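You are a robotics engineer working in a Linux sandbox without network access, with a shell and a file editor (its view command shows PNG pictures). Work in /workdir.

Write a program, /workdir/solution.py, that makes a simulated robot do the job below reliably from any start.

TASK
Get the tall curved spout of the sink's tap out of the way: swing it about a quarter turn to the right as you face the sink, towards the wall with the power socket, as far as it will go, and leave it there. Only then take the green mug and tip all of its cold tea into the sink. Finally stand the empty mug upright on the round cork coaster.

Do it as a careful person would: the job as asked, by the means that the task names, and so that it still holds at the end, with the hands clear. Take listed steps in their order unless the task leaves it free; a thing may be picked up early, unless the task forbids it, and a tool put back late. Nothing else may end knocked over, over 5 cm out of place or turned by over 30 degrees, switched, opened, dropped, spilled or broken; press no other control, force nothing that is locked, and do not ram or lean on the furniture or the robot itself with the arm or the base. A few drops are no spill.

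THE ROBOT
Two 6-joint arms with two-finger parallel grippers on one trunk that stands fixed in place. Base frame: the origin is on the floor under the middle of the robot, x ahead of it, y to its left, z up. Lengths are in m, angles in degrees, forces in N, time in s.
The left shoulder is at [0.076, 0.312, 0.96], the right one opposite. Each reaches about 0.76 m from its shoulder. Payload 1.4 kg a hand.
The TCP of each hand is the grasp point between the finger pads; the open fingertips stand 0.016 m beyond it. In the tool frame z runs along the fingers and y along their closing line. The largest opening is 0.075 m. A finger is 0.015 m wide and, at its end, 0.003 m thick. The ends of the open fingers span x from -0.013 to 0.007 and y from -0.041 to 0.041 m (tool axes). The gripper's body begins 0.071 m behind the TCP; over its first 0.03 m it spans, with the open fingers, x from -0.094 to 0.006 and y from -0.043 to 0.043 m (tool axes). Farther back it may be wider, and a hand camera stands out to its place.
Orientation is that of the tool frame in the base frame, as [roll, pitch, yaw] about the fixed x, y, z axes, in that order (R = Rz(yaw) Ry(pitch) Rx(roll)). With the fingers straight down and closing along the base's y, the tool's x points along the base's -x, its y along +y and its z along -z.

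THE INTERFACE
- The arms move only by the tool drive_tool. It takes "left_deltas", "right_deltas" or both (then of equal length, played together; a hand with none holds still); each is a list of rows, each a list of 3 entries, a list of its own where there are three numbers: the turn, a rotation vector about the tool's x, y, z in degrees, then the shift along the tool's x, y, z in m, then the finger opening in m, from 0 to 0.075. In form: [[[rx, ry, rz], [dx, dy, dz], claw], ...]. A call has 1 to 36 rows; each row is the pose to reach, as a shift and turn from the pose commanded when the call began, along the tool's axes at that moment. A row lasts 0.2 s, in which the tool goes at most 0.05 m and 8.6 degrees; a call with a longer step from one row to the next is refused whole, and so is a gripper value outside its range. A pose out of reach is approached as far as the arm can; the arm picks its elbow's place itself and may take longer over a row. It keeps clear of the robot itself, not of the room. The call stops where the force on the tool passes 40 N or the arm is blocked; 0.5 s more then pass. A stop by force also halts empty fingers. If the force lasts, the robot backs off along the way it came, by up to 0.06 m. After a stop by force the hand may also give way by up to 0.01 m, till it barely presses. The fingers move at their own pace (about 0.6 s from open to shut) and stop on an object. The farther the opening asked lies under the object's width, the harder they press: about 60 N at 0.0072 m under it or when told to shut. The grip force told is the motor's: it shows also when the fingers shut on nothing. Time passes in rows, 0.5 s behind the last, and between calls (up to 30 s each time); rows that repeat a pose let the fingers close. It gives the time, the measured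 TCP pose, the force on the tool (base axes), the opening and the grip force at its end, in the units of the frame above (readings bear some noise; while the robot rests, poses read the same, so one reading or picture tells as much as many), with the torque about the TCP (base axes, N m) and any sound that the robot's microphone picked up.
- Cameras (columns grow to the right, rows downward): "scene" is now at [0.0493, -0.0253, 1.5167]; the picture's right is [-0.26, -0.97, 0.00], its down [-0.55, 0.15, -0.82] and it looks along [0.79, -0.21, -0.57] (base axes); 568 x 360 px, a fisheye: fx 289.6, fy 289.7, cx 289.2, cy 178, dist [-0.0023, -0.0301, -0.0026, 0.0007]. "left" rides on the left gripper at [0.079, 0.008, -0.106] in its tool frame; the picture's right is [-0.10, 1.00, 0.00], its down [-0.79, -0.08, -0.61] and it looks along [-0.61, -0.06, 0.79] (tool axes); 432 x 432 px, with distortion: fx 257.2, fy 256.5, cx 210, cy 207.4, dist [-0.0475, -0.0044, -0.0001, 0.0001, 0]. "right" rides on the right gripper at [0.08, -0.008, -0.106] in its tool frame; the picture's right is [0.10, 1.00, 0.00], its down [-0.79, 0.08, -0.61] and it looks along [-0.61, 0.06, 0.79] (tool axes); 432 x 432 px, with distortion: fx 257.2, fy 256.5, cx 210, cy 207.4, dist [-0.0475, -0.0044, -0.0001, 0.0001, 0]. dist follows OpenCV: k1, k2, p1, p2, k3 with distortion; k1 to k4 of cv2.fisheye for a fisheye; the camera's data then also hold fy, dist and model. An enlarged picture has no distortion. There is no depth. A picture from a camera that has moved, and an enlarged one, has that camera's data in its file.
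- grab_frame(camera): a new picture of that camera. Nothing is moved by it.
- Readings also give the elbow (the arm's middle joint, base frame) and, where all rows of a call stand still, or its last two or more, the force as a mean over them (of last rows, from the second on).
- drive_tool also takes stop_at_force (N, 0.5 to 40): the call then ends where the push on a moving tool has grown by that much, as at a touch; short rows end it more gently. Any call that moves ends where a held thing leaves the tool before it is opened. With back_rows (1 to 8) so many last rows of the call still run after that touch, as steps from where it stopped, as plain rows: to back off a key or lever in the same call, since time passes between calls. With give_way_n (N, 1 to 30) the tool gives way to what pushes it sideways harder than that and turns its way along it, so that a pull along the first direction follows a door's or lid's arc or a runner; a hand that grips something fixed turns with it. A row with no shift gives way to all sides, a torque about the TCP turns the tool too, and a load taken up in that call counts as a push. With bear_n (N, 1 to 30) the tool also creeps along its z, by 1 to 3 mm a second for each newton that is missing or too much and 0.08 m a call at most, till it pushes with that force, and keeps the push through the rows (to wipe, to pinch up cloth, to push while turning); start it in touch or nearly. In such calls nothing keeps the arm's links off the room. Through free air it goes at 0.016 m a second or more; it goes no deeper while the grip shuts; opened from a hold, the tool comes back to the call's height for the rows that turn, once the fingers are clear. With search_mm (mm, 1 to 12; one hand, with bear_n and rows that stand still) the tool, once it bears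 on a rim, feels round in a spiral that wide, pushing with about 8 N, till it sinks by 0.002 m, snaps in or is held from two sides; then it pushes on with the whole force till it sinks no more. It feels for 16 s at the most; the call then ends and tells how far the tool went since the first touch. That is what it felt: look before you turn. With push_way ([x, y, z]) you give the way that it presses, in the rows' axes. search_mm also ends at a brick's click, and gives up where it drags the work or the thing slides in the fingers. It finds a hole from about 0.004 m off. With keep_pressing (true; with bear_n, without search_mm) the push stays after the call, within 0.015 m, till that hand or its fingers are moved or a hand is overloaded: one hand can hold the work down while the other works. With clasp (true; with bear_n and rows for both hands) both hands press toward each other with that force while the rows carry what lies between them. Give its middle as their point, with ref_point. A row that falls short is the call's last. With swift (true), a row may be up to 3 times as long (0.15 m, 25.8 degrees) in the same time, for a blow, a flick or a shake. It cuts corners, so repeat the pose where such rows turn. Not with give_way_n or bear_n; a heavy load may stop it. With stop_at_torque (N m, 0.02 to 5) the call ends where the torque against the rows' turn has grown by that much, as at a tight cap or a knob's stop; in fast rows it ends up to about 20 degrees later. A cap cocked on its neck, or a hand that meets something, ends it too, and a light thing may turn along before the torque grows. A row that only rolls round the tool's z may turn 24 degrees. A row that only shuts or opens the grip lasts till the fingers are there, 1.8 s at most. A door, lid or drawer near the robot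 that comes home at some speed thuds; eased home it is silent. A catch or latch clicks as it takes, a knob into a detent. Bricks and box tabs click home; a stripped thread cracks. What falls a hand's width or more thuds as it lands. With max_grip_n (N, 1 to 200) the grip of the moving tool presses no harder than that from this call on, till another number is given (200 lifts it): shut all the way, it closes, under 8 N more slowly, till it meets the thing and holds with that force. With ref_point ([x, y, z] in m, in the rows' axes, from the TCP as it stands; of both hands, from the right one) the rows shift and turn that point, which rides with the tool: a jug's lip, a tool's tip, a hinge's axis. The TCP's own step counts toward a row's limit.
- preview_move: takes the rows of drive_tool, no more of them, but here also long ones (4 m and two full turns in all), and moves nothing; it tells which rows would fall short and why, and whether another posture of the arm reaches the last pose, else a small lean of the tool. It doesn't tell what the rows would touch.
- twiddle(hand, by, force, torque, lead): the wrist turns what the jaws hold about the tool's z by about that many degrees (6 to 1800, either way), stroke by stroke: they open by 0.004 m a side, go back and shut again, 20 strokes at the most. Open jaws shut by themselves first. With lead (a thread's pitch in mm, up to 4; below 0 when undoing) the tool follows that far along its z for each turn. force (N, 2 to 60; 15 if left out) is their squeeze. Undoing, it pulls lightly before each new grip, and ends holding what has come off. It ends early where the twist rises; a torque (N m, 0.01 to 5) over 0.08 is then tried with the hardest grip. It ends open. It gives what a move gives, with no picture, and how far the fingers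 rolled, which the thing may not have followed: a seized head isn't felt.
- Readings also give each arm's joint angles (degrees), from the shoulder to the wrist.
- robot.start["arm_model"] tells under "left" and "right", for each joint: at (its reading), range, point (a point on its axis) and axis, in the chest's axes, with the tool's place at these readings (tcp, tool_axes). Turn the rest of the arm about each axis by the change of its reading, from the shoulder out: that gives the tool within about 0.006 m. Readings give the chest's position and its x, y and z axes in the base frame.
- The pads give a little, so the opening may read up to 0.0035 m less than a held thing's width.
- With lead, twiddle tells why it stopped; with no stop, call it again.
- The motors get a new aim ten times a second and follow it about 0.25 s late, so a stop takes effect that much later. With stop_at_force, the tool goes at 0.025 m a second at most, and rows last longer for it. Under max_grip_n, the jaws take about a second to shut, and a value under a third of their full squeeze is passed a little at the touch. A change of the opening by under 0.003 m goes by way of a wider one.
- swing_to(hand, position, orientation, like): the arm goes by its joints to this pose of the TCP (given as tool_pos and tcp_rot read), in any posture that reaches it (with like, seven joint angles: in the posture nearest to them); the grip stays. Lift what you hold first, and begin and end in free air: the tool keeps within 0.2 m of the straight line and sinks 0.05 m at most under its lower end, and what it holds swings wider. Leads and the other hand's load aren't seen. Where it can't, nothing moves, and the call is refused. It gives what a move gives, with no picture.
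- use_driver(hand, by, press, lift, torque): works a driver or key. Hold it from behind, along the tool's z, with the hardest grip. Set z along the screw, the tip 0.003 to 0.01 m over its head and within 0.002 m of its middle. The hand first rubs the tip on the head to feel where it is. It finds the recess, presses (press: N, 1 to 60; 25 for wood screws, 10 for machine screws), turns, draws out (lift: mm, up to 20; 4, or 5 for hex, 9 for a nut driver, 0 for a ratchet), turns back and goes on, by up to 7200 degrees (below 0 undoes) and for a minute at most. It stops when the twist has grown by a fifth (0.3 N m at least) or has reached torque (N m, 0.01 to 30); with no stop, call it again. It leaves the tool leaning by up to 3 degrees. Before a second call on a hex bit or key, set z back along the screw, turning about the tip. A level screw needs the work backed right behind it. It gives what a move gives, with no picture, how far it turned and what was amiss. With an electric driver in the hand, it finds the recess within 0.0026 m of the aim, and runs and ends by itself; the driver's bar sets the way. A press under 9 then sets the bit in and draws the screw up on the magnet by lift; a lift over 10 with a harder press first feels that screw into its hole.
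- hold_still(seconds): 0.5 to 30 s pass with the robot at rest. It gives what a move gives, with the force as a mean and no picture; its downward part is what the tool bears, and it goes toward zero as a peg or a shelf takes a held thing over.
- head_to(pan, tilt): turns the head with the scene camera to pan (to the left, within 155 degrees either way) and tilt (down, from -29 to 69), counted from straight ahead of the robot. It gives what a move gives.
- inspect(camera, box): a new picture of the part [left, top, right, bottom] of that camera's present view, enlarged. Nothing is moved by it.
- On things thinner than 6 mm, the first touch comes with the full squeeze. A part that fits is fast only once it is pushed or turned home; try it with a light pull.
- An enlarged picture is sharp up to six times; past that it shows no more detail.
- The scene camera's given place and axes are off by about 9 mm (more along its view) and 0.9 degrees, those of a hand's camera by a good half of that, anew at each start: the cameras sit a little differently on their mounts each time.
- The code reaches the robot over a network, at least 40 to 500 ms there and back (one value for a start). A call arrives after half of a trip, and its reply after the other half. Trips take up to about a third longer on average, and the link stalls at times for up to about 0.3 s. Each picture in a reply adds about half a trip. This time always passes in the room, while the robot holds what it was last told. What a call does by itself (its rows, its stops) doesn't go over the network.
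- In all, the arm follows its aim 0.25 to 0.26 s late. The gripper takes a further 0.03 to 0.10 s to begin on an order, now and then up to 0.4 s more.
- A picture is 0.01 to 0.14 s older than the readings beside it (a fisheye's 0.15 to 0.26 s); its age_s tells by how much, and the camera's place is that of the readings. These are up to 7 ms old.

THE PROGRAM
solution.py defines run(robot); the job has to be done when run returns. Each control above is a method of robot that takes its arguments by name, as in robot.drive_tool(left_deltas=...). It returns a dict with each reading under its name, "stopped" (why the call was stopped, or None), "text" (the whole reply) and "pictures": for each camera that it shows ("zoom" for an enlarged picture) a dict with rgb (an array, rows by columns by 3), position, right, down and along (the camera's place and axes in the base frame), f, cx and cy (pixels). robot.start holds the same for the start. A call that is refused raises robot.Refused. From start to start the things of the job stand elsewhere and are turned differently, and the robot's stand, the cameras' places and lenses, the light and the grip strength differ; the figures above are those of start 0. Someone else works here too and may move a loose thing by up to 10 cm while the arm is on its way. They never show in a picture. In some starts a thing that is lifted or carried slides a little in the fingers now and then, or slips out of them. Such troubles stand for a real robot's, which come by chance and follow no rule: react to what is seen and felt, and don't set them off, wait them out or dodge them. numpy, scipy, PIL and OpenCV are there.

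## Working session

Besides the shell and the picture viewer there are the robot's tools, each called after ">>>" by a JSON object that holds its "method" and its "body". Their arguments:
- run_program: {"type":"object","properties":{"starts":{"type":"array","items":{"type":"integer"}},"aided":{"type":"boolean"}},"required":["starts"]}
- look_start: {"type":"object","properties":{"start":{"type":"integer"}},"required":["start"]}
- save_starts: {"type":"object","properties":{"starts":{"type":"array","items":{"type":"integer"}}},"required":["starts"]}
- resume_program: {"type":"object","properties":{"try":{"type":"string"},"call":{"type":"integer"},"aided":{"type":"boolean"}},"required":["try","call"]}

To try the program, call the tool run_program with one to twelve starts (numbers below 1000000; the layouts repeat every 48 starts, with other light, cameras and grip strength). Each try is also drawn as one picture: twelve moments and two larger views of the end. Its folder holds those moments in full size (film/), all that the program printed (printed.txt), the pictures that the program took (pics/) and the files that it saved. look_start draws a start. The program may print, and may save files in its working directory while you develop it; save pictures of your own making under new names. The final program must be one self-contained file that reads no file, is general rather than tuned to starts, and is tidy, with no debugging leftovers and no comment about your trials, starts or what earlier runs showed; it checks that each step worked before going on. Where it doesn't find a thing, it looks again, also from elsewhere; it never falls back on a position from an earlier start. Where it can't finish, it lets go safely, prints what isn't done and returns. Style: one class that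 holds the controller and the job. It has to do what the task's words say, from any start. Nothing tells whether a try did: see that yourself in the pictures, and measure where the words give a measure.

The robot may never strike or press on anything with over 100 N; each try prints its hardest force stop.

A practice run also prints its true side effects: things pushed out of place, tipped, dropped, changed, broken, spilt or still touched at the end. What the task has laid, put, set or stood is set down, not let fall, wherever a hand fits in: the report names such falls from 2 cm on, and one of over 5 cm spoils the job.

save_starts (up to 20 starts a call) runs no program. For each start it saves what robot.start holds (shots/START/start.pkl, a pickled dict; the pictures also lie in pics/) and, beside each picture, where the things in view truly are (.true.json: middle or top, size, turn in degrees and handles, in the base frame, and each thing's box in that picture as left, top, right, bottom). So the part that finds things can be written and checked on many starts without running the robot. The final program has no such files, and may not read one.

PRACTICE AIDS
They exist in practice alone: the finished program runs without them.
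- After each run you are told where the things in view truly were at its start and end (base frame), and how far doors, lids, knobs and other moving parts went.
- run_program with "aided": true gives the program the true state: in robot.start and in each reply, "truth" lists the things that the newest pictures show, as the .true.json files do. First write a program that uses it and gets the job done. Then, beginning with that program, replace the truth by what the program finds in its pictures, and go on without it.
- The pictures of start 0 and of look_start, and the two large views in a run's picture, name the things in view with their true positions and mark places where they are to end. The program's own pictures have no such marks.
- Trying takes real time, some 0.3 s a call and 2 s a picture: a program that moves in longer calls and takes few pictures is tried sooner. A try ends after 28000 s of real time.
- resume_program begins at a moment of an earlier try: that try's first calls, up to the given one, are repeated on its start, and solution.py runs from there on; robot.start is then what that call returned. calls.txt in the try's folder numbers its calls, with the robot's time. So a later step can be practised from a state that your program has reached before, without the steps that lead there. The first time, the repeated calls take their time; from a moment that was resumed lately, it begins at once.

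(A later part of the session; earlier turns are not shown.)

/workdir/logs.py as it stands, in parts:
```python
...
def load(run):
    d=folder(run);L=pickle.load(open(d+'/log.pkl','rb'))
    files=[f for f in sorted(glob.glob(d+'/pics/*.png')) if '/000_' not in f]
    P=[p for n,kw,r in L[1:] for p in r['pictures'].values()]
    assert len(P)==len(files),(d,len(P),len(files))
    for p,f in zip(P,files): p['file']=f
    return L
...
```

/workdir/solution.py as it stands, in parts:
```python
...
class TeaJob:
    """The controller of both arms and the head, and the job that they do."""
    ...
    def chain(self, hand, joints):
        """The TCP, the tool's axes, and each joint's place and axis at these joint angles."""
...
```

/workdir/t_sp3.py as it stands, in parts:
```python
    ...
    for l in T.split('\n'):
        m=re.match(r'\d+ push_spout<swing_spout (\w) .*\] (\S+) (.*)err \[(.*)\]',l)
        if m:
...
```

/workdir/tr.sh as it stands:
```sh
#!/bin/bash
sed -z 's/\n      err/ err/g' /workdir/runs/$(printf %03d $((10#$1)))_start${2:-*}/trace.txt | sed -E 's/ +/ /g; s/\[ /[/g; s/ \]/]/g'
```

>>> {"method": "run_program", "body": {"starts": [32,33,34,35,36,37,38,39]}}

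```text
start 32: the program ran to its end; ended at 205 s after 91 calls; force stops 0; side effects: none; picture: runs/032_start32/film.png
truly, at the start (base frame, m): tap spout middle [0.861, 0.013, 1.182], turned to -30.0 degrees (shut 0.0, open 60.0); mug middle [0.433, 0.301, 0.957], turned 140.0 degrees; sink bowl middle [0.695, -0.026, 0.752], turned -90.0 degrees; coaster top [0.627, 0.296, 0.916], turned 125.0 degrees; coaster middle [0.627, 0.296, 0.913], turned 125.0 degrees; mug middle [0.538, -0.59, 0.957], turned -120.0 degrees
truly, at the end (base frame, m): tap spout middle [0.889, -0.093, 1.182], turned to 60.0 degrees (shut 0.0, open 60.0); mug middle [0.61, 0.303, 0.963], turned -179.0 degrees; sink bowl middle [0.695, -0.026, 0.752], turned -90.0 degrees; coaster top [0.627, 0.296, 0.916], turned 125.0 degrees; sponge middle [0.498, 0.53, 0.926]; mug middle [0.538, -0.59, 0.957], turned -120.0 degrees; teapot lid middle [0.557, -0.794, 1.039], turned -100.0 degrees; teapot middle [0.558, -0.79, 0.969], turned -100.0 degrees; kitchen scale middle [0.578, 0.73, 0.919], turned -90.0 degrees
truly, parts that move: tap spout turns from 0 (shut) to 60 (open) degrees: -30 at the start, -30 to 60 on the way, 60 at the end; kitchen scale tare button slides from 0 (shut) to 2 (open) mm: -0 at the start, -0 to -0 on the way, -0 at the end; tap lever turns from 0 (shut) to 40 (open) degrees: -0 at the start, -0 to -0 on the way, -0 at the end; top service counter drawer slides from 0 (shut) to 475 (open) mm: 0 at the start, 0 to 0 on the way, 0 at the end

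start 33: the program ran to its end; ended at 154 s after 88 calls; force stops 0; side effects: none; picture: runs/032_start33/film.png
truly, at the start (base frame, m): tap spout middle [0.811, -0.137, 1.182], turned to -30.0 degrees (shut 0.0, open 60.0); mug middle [0.384, 0.225, 0.957], turned -170.0 degrees; sink bowl middle [0.644, -0.176, 0.752], turned -90.0 degrees; coaster top [0.532, 0.178, 0.916], turned 11.0 degrees; kitchen scale tare button middle [0.442, 0.525, 0.929], slid to -0.0 (shut 0.0, open 0.002); sponge middle [0.448, 0.38, 0.926]; kitchen scale middle [0.528, 0.58, 0.919], turned -90.0 degrees; tap lever middle [0.878, -0.235, 0.982], turned to -0.0 degrees (shut 0.0, open 40.0); tumbler middle [0.628, 0.424, 0.956], turned -90.0 degrees; top service counter drawer middle [0.575, 0.493, 0.779], slid to 0.0 (shut 0.0, open 0.475); coaster middle [0.532, 0.178, 0.913], turned 11.0 degrees; mug middle [0.488, -0.74, 0.957], turned -120.0 degrees
truly, at the end (base frame, m): tap spout middle [0.839, -0.243, 1.182], turned to 60.0 degrees (shut 0.0, open 60.0); mug middle [0.514, 0.176, 0.963], turned 179.0 degrees; sink bowl middle [0.644, -0.176, 0.752], turned -90.0 degrees; sponge middle [0.448, 0.38, 0.926]; kitchen scale middle [0.528, 0.58, 0.919], turned -90.0 degrees; mug middle [0.488, -0.74, 0.957], turned -120.0 degrees
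truly, parts that move: tap spout turns from 0 (shut) to 60 (open) degrees: -30 at the start, -30 to 60 on the way, 60 at the end; kitchen scale tare button slides from 0 (shut) to 2 (open) mm: -0 at the start, -0 to -0 on the way, -0 at the end; tap lever turns from 0 (shut) to 40 (open) degrees: -0 at the start, -0 to -0 on the way, -0 at the end; top service counter drawer slides from 0 (shut) to 475 (open) mm: 0 at the start, 0 to 0 on the way, 0 at the end; second service counter drawer slides from 0 (shut) to 475 (open) mm: 0 at the start, 0 to 0 on the way, 0 at the end

start 34: the program ran to its end; ended at 134 s after 70 calls; force stops 0; side effects: none; picture: runs/032_start34/film.png
truly, at the start (base frame, m): tap spout middle [0.811, -0.137, 1.182], turned to -30.0 degrees (shut 0.0, open 60.0); mug middle [0.386, 0.226, 0.957], turned -19.0 degrees; sink bowl middle [0.644, -0.176, 0.752], turned -90.0 degrees; coaster top [0.543, 0.147, 0.916], turned -146.0 degrees; kitchen scale tare button middle [0.442, 0.525, 0.929], slid to -0.0 (shut 0.0, open 0.002); sponge middle [0.448, 0.38, 0.926]; kitchen scale middle [0.528, 0.58, 0.919], turned -90.0 degrees; tap lever middle [0.878, -0.235, 0.982], turned to -0.0 degrees (shut 0.0, open 40.0); tumbler middle [0.628, 0.333, 0.956], turned -90.0 degrees; top service counter drawer middle [0.575, 0.493, 0.779], slid to 0.0 (shut 0.0, open 0.475); mug middle [0.488, -0.74, 0.957], turned -120.0 degrees
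truly, at the end (base frame, m): tap spout middle [0.839, -0.243, 1.182], turned to 60.0 degrees (shut 0.0, open 60.0); mug middle [0.564, 0.139, 0.963], turned -32.0 degrees; sink bowl middle [0.644, -0.176, 0.752], turned -90.0 degrees; coaster top [0.544, 0.147, 0.916], turned -146.0 degrees; sponge middle [0.448, 0.38, 0.926]; kitchen scale middle [0.528, 0.58, 0.919], turned -90.0 degrees; mug middle [0.488, -0.74, 0.957], turned -120.0 degrees
truly, parts that move: tap spout turns from 0 (shut) to 60 (open) degrees: -30 at the start, -30 to 60 on the way, 60 at the end; kitchen scale tare button slides from 0 (shut) to 2 (open) mm: -0 at the start, -0 to -0 on the way, -0 at the end; tap lever turns from 0 (shut) to 40 (open) degrees: -0 at the start, -0 to -0 on the way, -0 at the end; top service counter drawer slides from 0 (shut) to 475 (open) mm: 0 at the start, 0 to 0 on the way, 0 at the end

start 35: the program ran to its end; ended at 136 s after 71 calls; force stops 0; side effects: none; picture: runs/032_start35/film.png
truly, at the start (base frame, m): tap spout middle [0.811, -0.037, 1.182], turned to -30.0 degrees (shut 0.0, open 60.0); mug middle [0.393, 0.259, 0.957], turned -9.0 degrees; sink bowl middle [0.644, -0.076, 0.752], turned -90.0 degrees; coaster top [0.66, 0.256, 0.916], turned 20.0 degrees; sponge middle [0.448, 0.48, 0.926]; kitchen scale middle [0.528, 0.68, 0.919], turned -90.0 degrees; tumbler middle [0.628, 0.43, 0.956], turned -90.0 degrees; tap lever middle [0.878, -0.135, 0.982], turned to -0.0 degrees (shut 0.0, open 40.0); mug middle [0.488, -0.64, 0.957], turned -120.0 degrees; top service counter drawer middle [0.575, 0.593, 0.779], slid to 0.0 (shut 0.0, open 0.475)
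truly, at the end (base frame, m): tap spout middle [0.839, -0.143, 1.182], turned to 60.0 degrees (shut 0.0, open 60.0); mug middle [0.68, 0.265, 0.963], turned 18.0 degrees; sink bowl middle [0.644, -0.076, 0.752], turned -90.0 degrees; coaster top [0.66, 0.256, 0.916], turned 20.0 degrees; sponge middle [0.448, 0.48, 0.926]; mug middle [0.488, -0.64, 0.957], turned -120.0 degrees; kitchen scale middle [0.528, 0.68, 0.919], turned -90.0 degrees; teapot lid middle [0.507, -0.844, 1.039], turned -100.0 degrees; tumbler middle [0.628, 0.43, 0.956], turned -90.0 degrees; teapot middle [0.508, -0.84, 0.969], turned -100.0 degrees
truly, parts that move: tap spout turns from 0 (shut) to 60 (open) degrees: -30 at the start, -30 to 60 on the way, 60 at the end; tap lever turns from 0 (shut) to 40 (open) degrees: -0 at the start, -0 to -0 on the way, -0 at the end; top service counter drawer slides from 0 (shut) to 475 (open) mm: 0 at the start, 0 to 0 on the way, 0 at the end; kitchen scale tare button slides from 0 (shut) to 2 (open) mm: -0 at the start, -0 to -0 on the way, -0 at the end

start 36: the program ran to its end; ended at 147 s after 78 calls; force stops 0; side effects: none; picture: runs/032_start36/film.png
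truly, at the start (base frame, m): tap spout middle [0.811, -0.037, 1.182], turned to -30.0 degrees (shut 0.0, open 60.0); mug middle [0.409, 0.334, 0.957], turned 58.0 degrees; sink bowl middle [0.644, -0.076, 0.752], turned -90.0 degrees; coaster top [0.565, 0.326, 0.916], turned 71.0 degrees; sponge middle [0.448, 0.48, 0.926]; kitchen scale middle [0.528, 0.68, 0.919], turned -90.0 degrees; coaster middle [0.565, 0.326, 0.913], turned 71.0 degrees; tumbler middle [0.628, 0.533, 0.956], turned -90.0 degrees; tap lever middle [0.878, -0.135, 0.982], turned to -0.0 degrees (shut 0.0, open 40.0); mug middle [0.488, -0.64, 0.957], turned -120.0 degrees; top service counter drawer middle [0.575, 0.593, 0.779], slid to 0.0 (shut 0.0, open 0.475)
truly, at the end (base frame, m): tap spout middle [0.839, -0.143, 1.182], turned to 60.0 degrees (shut 0.0, open 60.0); mug middle [0.573, 0.338, 0.963], turned 47.0 degrees; sink bowl middle [0.644, -0.076, 0.752], turned -90.0 degrees; coaster top [0.565, 0.326, 0.916], turned 71.0 degrees; sponge middle [0.448, 0.48, 0.926]; mug middle [0.488, -0.64, 0.957], turned -120.0 degrees; kitchen scale middle [0.528, 0.68, 0.919], turned -90.0 degrees; teapot lid middle [0.507, -0.844, 1.039], turned -100.0 degrees; tumbler middle [0.628, 0.533, 0.956], turned -90.0 degrees; teapot middle [0.508, -0.84, 0.969], turned -100.0 degrees
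truly, parts that move: tap spout turns from 0 (shut) to 60 (open) degrees: -30 at the start, -30 to 60 on the way, 60 at the end; tap lever turns from 0 (shut) to 40 (open) degrees: -0 at the start, -0 to -0 on the way, -0 at the end; top service counter drawer slides from 0 (shut) to 475 (open) mm: 0 at the start, 0 to 0 on the way, 0 at the end; kitchen scale tare button slides from 0 (shut) to 2 (open) mm: -0 at the start, -0 to -0 on the way, -0 at the end; second service counter drawer slides from 0 (shut) to 475 (open) mm: 0 at the start, 0 to 0 on the way, 0 at the end

start 37: the program ran to its end; ended at 130 s after 74 calls; force stops 0; side effects: none; picture: runs/032_start37/film.png
truly, at the start (base frame, m): tap spout middle [0.811, -0.137, 1.182], turned to -30.0 degrees (shut 0.0, open 60.0); mug middle [0.411, 0.206, 0.957], turned -154.0 degrees; sink bowl middle [0.644, -0.176, 0.752], turned -90.0 degrees; coaster top [0.615, 0.145, 0.916], turned -77.0 degrees; kitchen scale tare button middle [0.442, 0.525, 0.929], slid to -0.0 (shut 0.0, open 0.002); sponge middle [0.448, 0.38, 0.926]; kitchen scale middle [0.528, 0.58, 0.919], turned -90.0 degrees; tap lever middle [0.878, -0.235, 0.982], turned to -0.0 degrees (shut 0.0, open 40.0); tumbler middle [0.628, 0.328, 0.956], turned -90.0 degrees; top service counter drawer middle [0.575, 0.493, 0.779], slid to 0.0 (shut 0.0, open 0.475); mug middle [0.488, -0.74, 0.957], turned -120.0 degrees
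truly, at the end (base frame, m): tap spout middle [0.839, -0.243, 1.182], turned to 60.0 degrees (shut 0.0, open 60.0); mug middle [0.601, 0.138, 0.963], turned -148.0 degrees; sink bowl middle [0.644, -0.176, 0.752], turned -90.0 degrees; sponge middle [0.448, 0.38, 0.926]; kitchen scale middle [0.528, 0.58, 0.919], turned -90.0 degrees; mug middle [0.488, -0.74, 0.957], turned -120.0 degrees
truly, parts that move: tap spout turns from 0 (shut) to 60 (open) degrees: -30 at the start, -30 to 60 on the way, 60 at the end; kitchen scale tare button slides from 0 (shut) to 2 (open) mm: -0 at the start, -0 to -0 on the way, -0 at the end; tap lever turns from 0 (shut) to 40 (open) degrees: -0 at the start, -0 to -0 on the way, -0 at the end; top service counter drawer slides from 0 (shut) to 475 (open) mm: 0 at the start, 0 to 0 on the way, 0 at the end; second service counter drawer slides from 0 (shut) to 475 (open) mm: 0 at the start, 0 to 0 on the way, 0 at the end

start 38: the program ran to its end; ended at 180 s after 83 calls; force stops 0; side effects: none; picture: runs/032_start38/film.png
truly, at the start (base frame, m): tap spout middle [0.811, -0.037, 1.182], turned to -30.0 degrees (shut 0.0, open 60.0); mug middle [0.453, 0.245, 0.958], turned 87.0 degrees; sink bowl middle [0.644, -0.076, 0.752], turned -90.0 degrees; coaster top [0.604, 0.274, 0.916], turned 27.0 degrees; sponge middle [0.448, 0.48, 0.926]; kitchen scale middle [0.528, 0.68, 0.919], turned -90.0 degrees; tumbler middle [0.628, 0.525, 0.956], turned -90.0 degrees; tap lever middle [0.878, -0.135, 0.982], turned to -0.0 degrees (shut 0.0, open 40.0); coaster middle [0.604, 0.274, 0.913], turned 27.0 degrees; mug middle [0.488, -0.64, 0.957], turned -120.0 degrees; top service counter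 drawer middle [0.575, 0.593, 0.779], slid to 0.0 (shut 0.0, open 0.475)
truly, at the end (base frame, m): tap spout middle [0.839, -0.143, 1.182], turned to 60.0 degrees (shut 0.0, open 60.0); mug middle [0.613, 0.28, 0.963], turned 35.0 degrees; sink bowl middle [0.644, -0.076, 0.752], turned -90.0 degrees; coaster top [0.605, 0.273, 0.916], turned 28.0 degrees; sponge middle [0.448, 0.48, 0.926]; mug middle [0.488, -0.64, 0.957], turned -120.0 degrees; kitchen scale middle [0.528, 0.68, 0.919], turned -90.0 degrees; teapot lid middle [0.507, -0.844, 1.039], turned -100.0 degrees; tumbler middle [0.628, 0.525, 0.956], turned -90.0 degrees; teapot middle [0.508, -0.84, 0.969], turned -100.0 degrees
truly, parts that move: tap spout turns from 0 (shut) to 60 (open) degrees: -30 at the start, -30 to 60 on the way, 60 at the end; tap lever turns from 0 (shut) to 40 (open) degrees: -0 at the start, -0 to -0 on the way, -0 at the end; top service counter drawer slides from 0 (shut) to 475 (open) mm: 0 at the start, 0 to 0 on the way, 0 at the end; kitchen scale tare button slides from 0 (shut) to 2 (open) mm: -0 at the start, -0 to -0 on the way, -0 at the end

start 39: the program ran to its end; ended at 158 s after 84 calls; force stops 0; side effects: none; picture: runs/032_start39/film.png
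truly, at the start (base frame, m): tap spout middle [0.861, -0.187, 1.182], turned to -30.0 degrees (shut 0.0, open 60.0); mug middle [0.476, 0.193, 0.957], turned 116.0 degrees; sink bowl middle [0.695, -0.226, 0.752], turned -90.0 degrees; coaster top [0.67, 0.163, 0.916], turned 129.0 degrees; sponge middle [0.498, 0.33, 0.926]; kitchen scale tare button middle [0.492, 0.475, 0.929], slid to -0.0 (shut 0.0, open 0.002); kitchen scale middle [0.578, 0.53, 0.919], turned -90.0 degrees; top service counter drawer middle [0.625, 0.443, 0.779], slid to 0.0 (shut 0.0, open 0.475); tumbler middle [0.678, 0.369, 0.956], turned -90.0 degrees; coaster middle [0.67, 0.163, 0.913], turned 129.0 degrees; second service counter drawer middle [0.625, 0.443, 0.635], slid to 0.0 (shut 0.0, open 0.475)
truly, at the end (base frame, m): tap spout middle [0.889, -0.293, 1.182], turned to 60.0 degrees (shut 0.0, open 60.0); mug middle [0.655, 0.172, 0.963], turned 159.0 degrees; sink bowl middle [0.695, -0.226, 0.752], turned -90.0 degrees; coaster top [0.67, 0.163, 0.916], turned 129.0 degrees; sponge middle [0.498, 0.33, 0.926]; kitchen scale middle [0.578, 0.53, 0.919], turned -90.0 degrees; mug middle [0.538, -0.79, 0.957], turned -120.0 degrees
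truly, parts that move: tap spout turns from 0 (shut) to 60 (open) degrees: -30 at the start, -30 to 60 on the way, 60 at the end; kitchen scale tare button slides from 0 (shut) to 2 (open) mm: -0 at the start, -0 to -0 on the way, -0 at the end; top service counter drawer slides from 0 (shut) to 475 (open) mm: 0 at the start, 0 to 0 on the way, 0 at the end; second service counter drawer slides from 0 (shut) to 475 (open) mm: 0 at the start, 0 to 0 on the way, 0 at the end; tap lever turns from 0 (shut) to 40 (open) degrees: -0 at the start, -0 to -0 on the way, -0 at the end
```

>>> {"method": "run_program", "body": {"starts": [40,41,42,43,44,45,46,47]}}

```text
start 40: the program ran to its end; ended at 136 s after 77 calls; force stops 0; side effects: none; picture: runs/033_start40/film.png
truly, at the start (base frame, m): tap spout middle [0.811, -0.237, 1.182], turned to -30.0 degrees (shut 0.0, open 60.0); mug middle [0.427, 0.156, 0.957], turned 175.0 degrees; sink bowl middle [0.644, -0.276, 0.752], turned -90.0 degrees; coaster top [0.661, 0.142, 0.916], turned -70.0 degrees; kitchen scale tare button middle [0.442, 0.425, 0.929], slid to -0.0 (shut 0.0, open 0.002); sponge middle [0.448, 0.28, 0.926]; kitchen scale middle [0.528, 0.48, 0.919], turned -90.0 degrees; tap lever middle [0.878, -0.335, 0.982], turned to -0.0 degrees (shut 0.0, open 40.0); top service counter drawer middle [0.575, 0.393, 0.779], slid to 0.0 (shut 0.0, open 0.475); sink stopper middle [0.872, -0.086, 0.926], turned -90.0 degrees
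truly, at the end (base frame, m): tap spout middle [0.839, -0.343, 1.182], turned to 60.0 degrees (shut 0.0, open 60.0); mug middle [0.637, 0.142, 0.963], turned -178.0 degrees; sink bowl middle [0.644, -0.276, 0.752], turned -90.0 degrees; coaster top [0.661, 0.141, 0.916], turned -70.0 degrees; kitchen scale middle [0.528, 0.48, 0.919], turned -90.0 degrees; sponge middle [0.448, 0.28, 0.926]; mug middle [0.488, -0.84, 0.957], turned -120.0 degrees
truly, parts that move: tap spout turns from 0 (shut) to 60 (open) degrees: -30 at the start, -30 to 60 on the way, 60 at the end; kitchen scale tare button slides from 0 (shut) to 2 (open) mm: -0 at the start, -0 to -0 on the way, -0 at the end; tap lever turns from 0 (shut) to 40 (open) degrees: -0 at the start, -0 to -0 on the way, -0 at the end; top service counter drawer slides from 0 (shut) to 475 (open) mm: 0 at the start, 0 to 0 on the way, 0 at the end; second service counter drawer slides from 0 (shut) to 475 (open) mm: 0 at the start, 0 to 0 on the way, 0 at the end; spray bottle trigger turns from 0 (shut) to 20 (open) degrees: -0 at the start, -0 to -0 on the way, -0 at the end

start 41: the program ran to its end; ended at 127 s after 71 calls; force stops 0; side effects: none; picture: runs/033_start41/film.png
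truly, at the start (base frame, m): tap spout middle [0.811, -0.137, 1.182], turned to -30.0 degrees (shut 0.0, open 60.0); mug middle [0.433, 0.24, 0.957], turned -135.0 degrees; sink bowl middle [0.644, -0.176, 0.752], turned -90.0 degrees; coaster top [0.624, 0.223, 0.916], turned 120.0 degrees; kitchen scale tare button middle [0.442, 0.525, 0.929], slid to -0.0 (shut 0.0, open 0.002); sponge middle [0.448, 0.38, 0.926]; kitchen scale middle [0.528, 0.58, 0.919], turned -90.0 degrees; tap lever middle [0.878, -0.235, 0.982], turned to -0.0 degrees (shut 0.0, open 40.0); top service counter drawer middle [0.575, 0.493, 0.779], slid to 0.0 (shut 0.0, open 0.475); mug middle [0.488, -0.74, 0.957], turned -120.0 degrees; tumbler middle [0.659, 0.37, 0.956], turned -90.0 degrees
truly, at the end (base frame, m): tap spout middle [0.839, -0.243, 1.182], turned to 60.0 degrees (shut 0.0, open 60.0); mug middle [0.611, 0.211, 0.963], turned -142.0 degrees; sink bowl middle [0.644, -0.176, 0.752], turned -90.0 degrees; coaster top [0.624, 0.223, 0.916], turned 120.0 degrees; sponge middle [0.448, 0.38, 0.926]; kitchen scale middle [0.528, 0.58, 0.919], turned -90.0 degrees; mug middle [0.488, -0.74, 0.957], turned -120.0 degrees
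truly, parts that move: tap spout turns from 0 (shut) to 60 (open) degrees: -30 at the start, -30 to 60 on the way, 60 at the end; kitchen scale tare button slides from 0 (shut) to 2 (open) mm: -0 at the start, -0 to -0 on the way, -0 at the end; tap lever turns from 0 (shut) to 40 (open) degrees: -0 at the start, -0 to -0 on the way, -0 at the end; top service counter drawer slides from 0 (shut) to 475 (open) mm: 0 at the start, 0 to 0 on the way, 0 at the end; second service counter drawer slides from 0 (shut) to 475 (open) mm: 0 at the start, 0 to 0 on the way, 0 at the end; spray bottle trigger turns from 0 (shut) to 20 (open) degrees: -0 at the start, -0 to -0 on the way, -0 at the end

start 42: the program ran to its end; ended at 156 s after 85 calls; force stops 0; side effects: none; picture: runs/033_start42/film.png
truly, at the start (base frame, m): tap spout middle [0.811, -0.037, 1.182], turned to -30.0 degrees (shut 0.0, open 60.0); mug middle [0.376, 0.233, 0.957], turned 97.0 degrees; sink bowl middle [0.644, -0.076, 0.752], turned -90.0 degrees; coaster top [0.614, 0.326, 0.916], turned 38.0 degrees; sponge middle [0.448, 0.48, 0.926]; tumbler middle [0.597, 0.47, 0.956], turned -90.0 degrees; kitchen scale middle [0.528, 0.68, 0.919], turned -90.0 degrees; tap lever middle [0.878, -0.135, 0.982], turned to -0.0 degrees (shut 0.0, open 40.0); coaster middle [0.614, 0.326, 0.913], turned 38.0 degrees; mug middle [0.488, -0.64, 0.957], turned -120.0 degrees; top service counter drawer middle [0.575, 0.593, 0.779], slid to 0.0 (shut 0.0, open 0.475)
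truly, at the end (base frame, m): tap spout middle [0.839, -0.143, 1.182], turned to 60.0 degrees (shut 0.0, open 60.0); mug middle [0.596, 0.333, 0.963], turned 140.0 degrees; sink bowl middle [0.644, -0.076, 0.752], turned -90.0 degrees; coaster top [0.615, 0.326, 0.916], turned 38.0 degrees; sponge middle [0.448, 0.48, 0.926]; kitchen scale tare button middle [0.442, 0.625, 0.929], slid to -0.0 (shut 0.0, open 0.002); mug middle [0.488, -0.64, 0.957], turned -120.0 degrees; kitchen scale middle [0.528, 0.68, 0.919], turned -90.0 degrees; tumbler middle [0.597, 0.47, 0.956], turned -90.0 degrees; teapot lid middle [0.507, -0.844, 1.039], turned -100.0 degrees; teapot middle [0.508, -0.84, 0.969], turned -100.0 degrees
truly, parts that move: tap spout turns from 0 (shut) to 60 (open) degrees: -30 at the start, -30 to 60 on the way, 60 at the end; tap lever turns from 0 (shut) to 40 (open) degrees: -0 at the start, -0 to -0 on the way, -0 at the end; top service counter drawer slides from 0 (shut) to 475 (open) mm: 0 at the start, 0 to 0 on the way, 0 at the end; kitchen scale tare button slides from 0 (shut) to 2 (open) mm: -0 at the start, -0 to -0 on the way, -0 at the end

start 43: the program ran to its end; ended at 135 s after 75 calls; force stops 0; side effects: none; picture: runs/033_start43/film.png
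truly, at the start (base frame, m): tap spout middle [0.811, -0.137, 1.182], turned to -30.0 degrees (shut 0.0, open 60.0); mug middle [0.446, 0.147, 0.957], turned -109.0 degrees; sink bowl middle [0.644, -0.176, 0.752], turned -90.0 degrees; coaster top [0.649, 0.177, 0.916], turned -78.0 degrees; kitchen scale tare button middle [0.442, 0.525, 0.929], slid to -0.0 (shut 0.0, open 0.002); sponge middle [0.448, 0.38, 0.926]; kitchen scale middle [0.528, 0.58, 0.919], turned -90.0 degrees; tap lever middle [0.878, -0.235, 0.982], turned to -0.0 degrees (shut 0.0, open 40.0); top service counter drawer middle [0.575, 0.493, 0.779], slid to 0.0 (shut 0.0, open 0.475); mug middle [0.488, -0.74, 0.957], turned -120.0 degrees
truly, at the end (base frame, m): tap spout middle [0.839, -0.243, 1.182], turned to 60.0 degrees (shut 0.0, open 60.0); mug middle [0.642, 0.157, 0.963], turned -96.0 degrees; sink bowl middle [0.644, -0.176, 0.752], turned -90.0 degrees; coaster top [0.65, 0.177, 0.916], turned -78.0 degrees; sponge middle [0.448, 0.38, 0.926]; mug middle [0.488, -0.74, 0.957], turned -120.0 degrees; kitchen scale middle [0.528, 0.58, 0.919], turned -90.0 degrees
truly, parts that move: tap spout turns from 0 (shut) to 60 (open) degrees: -30 at the start, -30 to 60 on the way, 60 at the end; kitchen scale tare button slides from 0 (shut) to 2 (open) mm: -0 at the start, -0 to -0 on the way, -0 at the end; tap lever turns from 0 (shut) to 40 (open) degrees: -0 at the start, -0 to -0 on the way, -0 at the end; top service counter drawer slides from 0 (shut) to 475 (open) mm: 0 at the start, 0 to 0 on the way, 0 at the end

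start 44: the program ran to its end; ended at 138 s after 75 calls; force stops 0; side effects: none; picture: runs/033_start44/film.png
truly, at the start (base frame, m): tap spout middle [0.811, -0.137, 1.182], turned to -30.0 degrees (shut 0.0, open 60.0); mug middle [0.416, 0.177, 0.957], turned -1.0 degrees; sink bowl middle [0.644, -0.176, 0.752], turned -90.0 degrees; coaster top [0.574, 0.276, 0.916], turned 117.0 degrees; kitchen scale tare button middle [0.442, 0.525, 0.929], slid to -0.0 (shut 0.0, open 0.002); sponge middle [0.448, 0.38, 0.926]; kitchen scale middle [0.528, 0.58, 0.919], turned -90.0 degrees; tap lever middle [0.878, -0.235, 0.982], turned to -0.0 degrees (shut 0.0, open 40.0); tumbler middle [0.628, 0.418, 0.956], turned -90.0 degrees; coaster middle [0.574, 0.276, 0.913], turned 117.0 degrees; top service counter drawer middle [0.575, 0.493, 0.779], slid to 0.0 (shut 0.0, open 0.475); mug middle [0.488, -0.74, 0.957], turned -120.0 degrees
truly, at the end (base frame, m): tap spout middle [0.839, -0.243, 1.182], turned to 60.0 degrees (shut 0.0, open 60.0); mug middle [0.588, 0.279, 0.963], turned 11.0 degrees; sink bowl middle [0.644, -0.176, 0.752], turned -90.0 degrees; coaster top [0.575, 0.275, 0.916], turned 118.0 degrees; sponge middle [0.448, 0.38, 0.926]; mug middle [0.488, -0.74, 0.957], turned -120.0 degrees; kitchen scale middle [0.528, 0.58, 0.919], turned -90.0 degrees
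truly, parts that move: tap spout turns from 0 (shut) to 60 (open) degrees: -30 at the start, -30 to 60 on the way, 60 at the end; kitchen scale tare button slides from 0 (shut) to 2 (open) mm: -0 at the start, -0 to -0 on the way, -0 at the end; tap lever turns from 0 (shut) to 40 (open) degrees: -0 at the start, -0 to -0 on the way, -0 at the end; top service counter drawer slides from 0 (shut) to 475 (open) mm: 0 at the start, 0 to 0 on the way, 0 at the end; spray bottle trigger turns from 0 (shut) to 20 (open) degrees: -0 at the start, -0 to -0 on the way, -0 at the end; second service counter drawer slides from 0 (shut) to 475 (open) mm: 0 at the start, 0 to 0 on the way, 0 at the end

start 45: the program ran to its end; ended at 161 s after 72 calls; force stops 0; side effects: none; picture: runs/033_start45/film.png
truly, at the start (base frame, m): tap spout middle [0.811, -0.137, 1.182], turned to -30.0 degrees (shut 0.0, open 60.0); mug middle [0.475, 0.146, 0.957], turned 3.0 degrees; sink bowl middle [0.644, -0.176, 0.752], turned -90.0 degrees; coaster top [0.601, 0.274, 0.916], turned -46.0 degrees; kitchen scale tare button middle [0.442, 0.525, 0.929], slid to -0.0 (shut 0.0, open 0.002); sponge middle [0.448, 0.38, 0.926]; kitchen scale middle [0.528, 0.58, 0.919], turned -90.0 degrees; tap lever middle [0.878, -0.235, 0.982], turned to -0.0 degrees (shut 0.0, open 40.0); tumbler middle [0.628, 0.437, 0.956], turned -90.0 degrees; top service counter drawer middle [0.575, 0.493, 0.779], slid to 0.0 (shut 0.0, open 0.475); coaster middle [0.601, 0.274, 0.913], turned -46.0 degrees; mug middle [0.488, -0.74, 0.957], turned -120.0 degrees
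truly, at the end (base frame, m): tap spout middle [0.839, -0.243, 1.182], turned to 60.0 degrees (shut 0.0, open 60.0); mug middle [0.623, 0.275, 0.963], turned 6.0 degrees; sink bowl middle [0.644, -0.176, 0.752], turned -90.0 degrees; coaster top [0.601, 0.274, 0.916], turned -46.0 degrees; sponge middle [0.448, 0.38, 0.926]; kitchen scale middle [0.528, 0.58, 0.919], turned -90.0 degrees; mug middle [0.488, -0.74, 0.957], turned -120.0 degrees; tumbler middle [0.628, 0.437, 0.956], turned -90.0 degrees
truly, parts that move: tap spout turns from 0 (shut) to 60 (open) degrees: -30 at the start, -30 to 60 on the way, 60 at the end; kitchen scale tare button slides from 0 (shut) to 2 (open) mm: -0 at the start, -0 to -0 on the way, -0 at the end; tap lever turns from 0 (shut) to 40 (open) degrees: -0 at the start, -0 to -0 on the way, -0 at the end; top service counter drawer slides from 0 (shut) to 475 (open) mm: 0 at the start, 0 to 0 on the way, 0 at the end; spray bottle trigger turns from 0 (shut) to 20 (open) degrees: -0 at the start, -0 to -0 on the way, -0 at the end; second service counter drawer slides from 0 (shut) to 475 (open) mm: 0 at the start, 0 to 0 on the way, 0 at the end

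start 46: the program ran to its end; ended at 129 s after 70 calls; force stops 0; side effects: none; picture: runs/033_start46/film.png
truly, at the start (base frame, m): tap spout middle [0.811, -0.137, 1.182], turned to -30.0 degrees (shut 0.0, open 60.0); mug middle [0.396, 0.152, 0.957], turned -56.0 degrees; sink bowl middle [0.644, -0.176, 0.752], turned -90.0 degrees; coaster top [0.648, 0.206, 0.916], turned -3.0 degrees; kitchen scale tare button middle [0.442, 0.525, 0.929], slid to -0.0 (shut 0.0, open 0.002); sponge middle [0.448, 0.38, 0.926]; kitchen scale middle [0.528, 0.58, 0.919], turned -90.0 degrees; tap lever middle [0.878, -0.235, 0.982], turned to -0.0 degrees (shut 0.0, open 40.0); top service counter drawer middle [0.575, 0.493, 0.779], slid to 0.0 (shut 0.0, open 0.475); tumbler middle [0.628, 0.324, 0.956], turned -90.0 degrees; mug middle [0.488, -0.74, 0.957], turned -120.0 degrees
truly, at the end (base frame, m): tap spout middle [0.839, -0.243, 1.182], turned to 60.0 degrees (shut 0.0, open 60.0); mug middle [0.668, 0.21, 0.963], turned -6.0 degrees; sink bowl middle [0.644, -0.176, 0.752], turned -90.0 degrees; coaster top [0.648, 0.206, 0.916], turned -3.0 degrees; sponge middle [0.448, 0.38, 0.926]; mug middle [0.488, -0.74, 0.957], turned -120.0 degrees; kitchen scale middle [0.528, 0.58, 0.919], turned -90.0 degrees
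truly, parts that move: tap spout turns from 0 (shut) to 60 (open) degrees: -30 at the start, -30 to 60 on the way, 60 at the end; kitchen scale tare button slides from 0 (shut) to 2 (open) mm: -0 at the start, -0 to -0 on the way, -0 at the end; tap lever turns from 0 (shut) to 40 (open) degrees: -0 at the start, -0 to -0 on the way, -0 at the end; top service counter drawer slides from 0 (shut) to 475 (open) mm: 0 at the start, 0 to 0 on the way, 0 at the end; second service counter drawer slides from 0 (shut) to 475 (open) mm: 0 at the start, 0 to 0 on the way, 0 at the end

start 47: the program ran to its end; ended at 268 s after 132 calls; force stops 0; side effects: none; picture: runs/033_start47/film.png
truly, at the start (base frame, m): tap spout middle [0.861, 0.013, 1.182], turned to -30.0 degrees (shut 0.0, open 60.0); mug middle [0.5, 0.323, 0.957], turned 104.0 degrees; sink bowl middle [0.695, -0.026, 0.752], turned -90.0 degrees; coaster top [0.652, 0.296, 0.916], turned -12.0 degrees; sponge middle [0.498, 0.53, 0.926]; coaster middle [0.652, 0.296, 0.913], turned -12.0 degrees; mug middle [0.538, -0.59, 0.957], turned -120.0 degrees
truly, at the end (base frame, m): tap spout middle [0.885, -0.091, 1.182], turned to 56.9 degrees (shut 0.0, open 60.0); mug middle [0.637, 0.308, 0.963], turned 153.0 degrees; sink bowl middle [0.695, -0.026, 0.752], turned -90.0 degrees; coaster top [0.652, 0.296, 0.916], turned -13.0 degrees; sponge middle [0.498, 0.53, 0.926]; mug middle [0.538, -0.59, 0.957], turned -120.0 degrees; teapot lid middle [0.557, -0.794, 1.039], turned -100.0 degrees; kitchen scale middle [0.578, 0.73, 0.919], turned -90.0 degrees
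truly, parts that move: tap spout turns from 0 (shut) to 60 (open) degrees: -30 at the start, -30 to 56.9 on the way, 56.9 at the end; kitchen scale tare button slides from 0 (shut) to 2 (open) mm: -0 at the start, -0 to -0 on the way, -0 at the end; tap lever turns from 0 (shut) to 40 (open) degrees: -0 at the start, -0 to -0 on the way, -0 at the end; top service counter drawer slides from 0 (shut) to 475 (open) mm: 0 at the start, 0 to 0 on the way, 0 at the end
```

```bash
cd /workdir && for d in runs/032_* runs/033_*; do echo "$d: $(cat $d/printed.txt | head -3)"; done; ls runs/032_start34/pics | grep png | tr '\n' ' '; ls runs/032_start34/film
```

```text
runs/032_start32: 
runs/032_start33: 
runs/032_start34: 
runs/032_start35: 
runs/032_start36: 
runs/032_start37: 
runs/032_start38: 
runs/032_start39: 
runs/033_start40: 
runs/033_start41: 
runs/033_start42: 
runs/033_start43: 
runs/033_start44: 
runs/033_start45: 
runs/033_start46: 
runs/033_start47: 
000_left.png 000_right.png 000_scene.png 011_scene.png 012_zoom.png 013_scene.png 014_zoom.png 033_scene.png 034_zoom.png 035_scene.png 036_zoom.png 037_scene.png 038_zoom.png 040_zoom.png 041_left.png 042_left.png 045_left.png 048_left.png 050_left.png 053_left.png 056_left.png 062_left.png 064_zoom.png 067_left.png 069_left.png 070_zoom.png 075_zoom.png 085_scene.png 086_zoom.png 087_scene.png 088_zoom.png 00_0s.png
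01_13s.png
02_27s.png
03_41s.png
04_53s.png
05_59s.png
06_65s.png
07_82s.png
08_97s.png
09_112s.png
10_132s.png
11_134s.png
```

```bash
cd /workdir && cat sol_spout.py; cp sol_spout.py solution.py; python3 - <<'EOF'
import pickle,numpy as np,job
from scipy.optimize import minimize
np.set_printoptions(precision=4,suppress=True)
class R: pass
r=R();r.start=pickle.load(open('shots/0/start.pkl','rb'));J=job.TeaJob(r)
a=J.arms['right'];print(a['low'],a['high'])
q=np.array([0,68,28,-31,90,0.]);t,T,P,A=J.chain('right',q);print(t,T[:,2],P,A,sep='\n')
def best(el,z,op,roll=False):
    def tip(q):
        t,T=J.chain('right',q)[:2];return t+0.016*T[:,2]+op/2*T[:,1]*-1
    b=[(-30,30),(0,100),(el,120),(-80,60),(40,140),(-90,90) if roll else (0,0)]
    s=minimize(lambda q:-1000*np.linalg.norm((tip(q)-P[0])[:2]),q,bounds=b,constraints={'type':'eq','fun':lambda q:1000*(tip(q)[2]-z)},method='SLSQP',options={'maxiter':500})
    return round(-s.fun,1),s.x.round()
for el in (28,22,10):
    for z in (1.158,1.138,1.128):
        print(el,z,best(el,z,0),best(el,z,0.075))
EOF
```

```text
import sys; sys.path.insert(0,'/workdir')
import dev,job
class S(job.TeaJob):
    def empty_and_stand_mug(self): pass
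def run(robot): dev.main(robot,S)
[-145.  -85.    5.  -79.    5. -115.] [170. 115. 172.  85. 175. 115.]
[ 0.8112 -0.3002  1.1547]
[0.9064 0.0001 0.4225]
[[ 0.0601 -0.3002  0.9192]
 [ 0.0801 -0.3002  0.9601]
 [ 0.3248 -0.3002  1.059 ]
 [ 0.5748 -0.3001  1.0931]
 [ 0.6252 -0.3002  1.1601]
 [ 0.6739 -0.3002  1.1392]]
[[ 0.      0.      1.    ]
 [-0.      1.      0.    ]
 [-0.      1.      0.    ]
 [-0.      1.      0.    ]
 [ 0.4225  0.     -0.9064]
 [ 0.9064  0.0001  0.4225]]
28 1.158 (766.6, array([ -0.,  68.,  28., -31.,  90.,   0.])) (770.4, array([ -0.,  68.,  28., -31.,  78.,   0.]))
28 1.138 (771.6, array([ -0.,  70.,  28., -31.,  90.,   0.])) (775.4, array([  0.,  70.,  28., -31.,  78.,   0.]))
28 1.128 (773.9, array([  0.,  70.,  28., -31.,  90.,   0.])) (777.7, array([ -0.,  71.,  28., -31.,  78.,   0.]))
22 1.158 (769.3, array([ -0.,  71.,  22., -28.,  90.,   0.])) (773.2, array([ -0.,  71.,  22., -28.,  78.,   0.]))
22 1.138 (774.3, array([ -0.,  73.,  22., -28.,  90.,   0.])) (778.1, array([  0.,  73.,  22., -28.,  78.,   0.]))
22 1.128 (776.6, array([ -0.,  73.,  22., -28.,  90.,   0.])) (780.4, array([ -0.,  74.,  22., -28.,  78.,   0.]))
10 1.158 (770.7, array([ -0.,  75.,  14., -24.,  90.,   0.])) (774.6, array([ -0.,  75.,  14., -23.,  78.,   0.]))
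10 1.138 (775.7, array([  0.,  77.,  14., -24.,  90.,   0.])) (779.5, array([ -0.,  77.,  14., -23.,  78.,   0.]))
10 1.128 (777.9, array([ -0.,  78.,  14., -24.,  90.,   0.])) (781.8, array([ -0.,  78.,  14., -23.,  78.,   0.]))
```

>>> {"method": "run_program", "body": {"starts": [47], "aided": true}}

```text
start 47: the program ran to its end; ended at 200 s after 88 calls; force stops 0; side effects: none; picture: runs/034_start47/film.png
truly, at the start (base frame, m): tap spout middle [0.861, 0.013, 1.182], turned to -30.0 degrees (shut 0.0, open 60.0); mug middle [0.5, 0.323, 0.957], turned 104.0 degrees; sink bowl middle [0.695, -0.026, 0.752], turned -90.0 degrees; coaster top [0.652, 0.296, 0.916], turned -12.0 degrees; sponge middle [0.498, 0.53, 0.926]; coaster middle [0.652, 0.296, 0.913], turned -12.0 degrees; mug middle [0.538, -0.59, 0.957], turned -120.0 degrees
truly, at the end (base frame, m): tap spout middle [0.886, -0.091, 1.182], turned to 57.3 degrees (shut 0.0, open 60.0); mug middle [0.5, 0.323, 0.957], turned 104.0 degrees; sink bowl middle [0.695, -0.026, 0.752], turned -90.0 degrees; coaster top [0.652, 0.296, 0.916], turned -12.0 degrees; sponge middle [0.498, 0.53, 0.926]; mug middle [0.538, -0.59, 0.957], turned -120.0 degrees; teapot lid middle [0.557, -0.794, 1.039], turned -100.0 degrees; teapot middle [0.558, -0.79, 0.969], turned -100.0 degrees; kitchen scale middle [0.578, 0.73, 0.919], turned -90.0 degrees
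truly, parts that move: tap spout turns from 0 (shut) to 60 (open) degrees: -30 at the start, -30 to 57.3 on the way, 57.3 at the end; kitchen scale tare button slides from 0 (shut) to 2 (open) mm: -0 at the start, -0 to -0 on the way, -0 at the end; tap lever turns from 0 (shut) to 40 (open) degrees: -0 at the start, -0 to -0 on the way, -0 at the end
```

```bash
cd /workdir && ./tr.sh 34 47 | grep -E 'spout|SETBACK' | sed 's/push_spout<swing_spout//' | cut -c1-150
```

```text
 12 find_spout 150.0
13  l [0.787 0.13 1.157] w 0.1 q [12 65 32 -32 87 0] -30.0 err [-2 2 3]
14  l [0.767 0.053 1.143] w 0.1 q [19 64 35 -31 90 0] -20.9 err [5 7 -12]
15  l [0.747 0.006 1.161] w 0.1 q [23 65 31 -31 90 0] -6.2 err [2 8 8]
16  l [0.739 0.016 1.151] w 0.1 q [22 59 45 -37 89 0] -5.9 err [2 -3 -10]
17  l [0.612 0.087 1.152] w 0.1 q [20 23 105 -62 87 1] -5.9 err [4 -1 -9]
18 park< l [0.251 0.527 1.156] w 0.1 q [-50 -20 91 60 90 0] -5.9 err [1 1 -4]
 19 push_spout False
 21 find_spout 175.5
22  r [0.719 0.046 1.168] w 0.0 q [29 64 32 -31 94 0] -5.9 err [-4 1 14]
23  r [0.748 -0.05 1.147] w 0.0 q [20 55 44 -23 90 0] 11.1 err [-1 10 -10]
24  r [0.785 -0.116 1.16] w 0.0 q [14 66 30 -30 90 0] 34.1 err [-3 6 5]
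25  r [0.798 -0.163 1.156] w 0.0 q [10 68 28 -31 88 0] 49.0 err [-4 12 7]
26  r [0.804 -0.197 1.152] w 0.0 q [8 68 28 -31 88 0] 54.4 err [-2 3 4]
27  r [0.807 -0.222 1.15] w 0.0 q [6 68 29 -31 88 0] 54.4 err [-1 2 2]
28  r [0.81 -0.245 1.152] w 0.0 q [4 69 27 -30 88 0] 54.4 err [-1 3 5]
29  r [0.812 -0.269 1.151] w 0.0 q [2 69 27 -30 87 0] 54.4 err [-1 2 4]
30  r [0.812 -0.292 1.15] w 0.0 q [0 68 28 -30 87 0] 54.4 err [-1 3 3]
31  r [0.802 -0.287 1.122] w 0.0 q [0 61 46 -38 88 0] 54.4 err [5 -2 -28]
32  r [0.656 -0.282 1.142] w 0.0 q [1 25 105 -63 88 0] 54.4 err [4 -1 -8]
33 park< r [0.253 -0.527 1.157] w 0.0 q [-50 -20 90 60 90 0] 54.4 err [3 -1 -4]
 34 push_spout False
 36 find_spout 232.5
37  r [0.788 -0.119 1.154] w 0.0 q [15 67 29 -31 93 0] 54.4 err [-4 1 13]
38  r [0.803 -0.174 1.147] w 0.0 q [10 69 27 -30 90 0] 54.4 err [-1 1 8]
39  r [0.807 -0.197 1.143] w 0.0 q [8 69 28 -31 88 0] 55.6 err [-1 2 4]
40  r [0.81 -0.221 1.143] w 0.0 q [6 69 27 -30 88 0] 55.6 err [-1 2 5]
41  r [0.813 -0.244 1.138] w 0.0 q [4 69 28 -31 88 0] 55.6 err [0 3 0]
42  r [0.815 -0.269 1.139] w 0.0 q [2 70 27 -30 87 0] 55.6 err [0 2 1]
43  r [0.815 -0.293 1.138] w 0.0 q [0 69 29 -31 87 0] 55.6 err [-1 2 1]
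44  r [0.804 -0.287 1.118] w 0.0 q [0 62 45 -39 87 0] 55.6 err [4 -1 -20]
45  r [0.658 -0.283 1.131] w 0.0 q [1 26 106 -64 88 0] 55.6 err [4 -1 -7]
46 park< r [0.251 -0.528 1.156] w 0.0 q [-50 -20 91 59 90 0] 55.6 err [1 -2 -4]
 47 push_spout False
 49 find_spout 235.5
50  r [0.792 -0.127 1.156] w 0.0 q [14 69 25 -28 92 0] 55.6 err [2 1 -3]
51  r [0.802 -0.174 1.149] w 0.0 q [10 68 28 -31 89 0] 55.6 err [2 2 -9]
52  r [0.805 -0.198 1.15] w 0.0 q [8 68 29 -31 89 0] 55.6 err [1 2 -8]
53  r [0.808 -0.221 1.148] w 0.0 q [6 68 29 -31 88 0] 55.6 err [2 3 -10]
54  r [0.809 -0.245 1.15] w 0.0 q [4 68 29 -31 88 0] 55.6 err [1 3 -7]
55  r [0.811 -0.269 1.153] w 0.0 q [2 68 28 -31 87 0] 55.6 err [1 3 -3]
56  r [0.811 -0.293 1.155] w 0.0 q [0 68 27 -30 87 0] 55.6 err [1 3 -1]
57  r [0.8 -0.287 1.131] w 0.0 q [0 60 46 -38 88 0] 55.6 err [5 -1 -23]
58  r [0.654 -0.284 1.146] w 0.0 q [1 25 105 -64 88 0] 55.6 err [3 -2 -8]
59 park< r [0.251 -0.527 1.157] w 0.0 q [-50 -20 90 60 90 0] 55.6 err [2 -1 -3]
 60 push_spout False
 62 find_spout 235.5
63  r [0.796 -0.125 1.135] w 0.0 q [14 70 26 -30 92 0] 55.6 err [0 1 4]
64  r [0.807 -0.173 1.126] w 0.0 q [10 70 28 -30 90 0] 55.6 err [0 1 -3]
65  r [0.811 -0.196 1.126] w 0.0 q [8 70 28 -31 88 0] 57.3 err [0 3 -4]
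66  r [0.813 -0.22 1.125] w 0.0 q [6 70 29 -31 88 0] 57.3 err [0 3 -4]
67  r [0.816 -0.244 1.125] w 0.0 q [4 70 28 -31 88 0] 57.3 err [0 3 -4]
68  r [0.817 -0.269 1.126] w 0.0 q [2 70 29 -31 87 0] 57.3 err [0 2 -2]
69  r [0.818 -0.293 1.127] w 0.0 q [0 70 28 -31 87 0] 57.3 err [0 2 -1]
70  r [0.806 -0.288 1.101] w 0.0 q [0 62 47 -39 87 0] 57.3 err [3 -2 -26]
71  r [0.66 -0.283 1.119] w 0.0 q [1 27 106 -65 88 0] 57.3 err [3 -1 -7]
72 park< r [0.254 -0.529 1.156] w 0.0 q [-50 -19 91 59 90 0] 57.3 err [5 -2 -4]
 73 push_spout False
 75 find_spout 237.0
76  r [0.791 -0.128 1.159] w 0.0 q [14 68 27 -30 92 0] 57.3 err [-2 2 10]
77  r [0.802 -0.175 1.148] w 0.0 q [10 68 29 -31 90 0] 57.3 err [0 1 0]
78  r [0.806 -0.198 1.147] w 0.0 q [8 68 29 -31 89 0] 57.3 err [0 2 -1]
79  r [0.808 -0.219 1.146] w 0.0 q [6 68 29 -32 88 0] 57.3 err [-1 4 -2]
80  r [0.811 -0.245 1.149] w 0.0 q [4 68 28 -31 88 0] 57.3 err [0 3 1]
81  r [0.812 -0.269 1.145] w 0.0 q [2 68 29 -31 87 0] 57.3 err [0 2 -2]
82  r [0.813 -0.293 1.146] w 0.0 q [0 68 29 -31 87 0] 57.3 err [0 2 -1]
83  r [0.8 -0.288 1.122] w 0.0 q [0 60 47 -39 87 0] 57.3 err [3 -2 -23]
84  r [0.656 -0.283 1.139] w 0.0 q [1 25 105 -64 88 0] 57.3 err [4 0 -7]
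85 park< r [0.253 -0.528 1.156] w 0.0 q [-50 -20 91 59 90 0] 57.3 err [3 -2 -4]
 86 push_spout False
 88 find_spout 237.0
```

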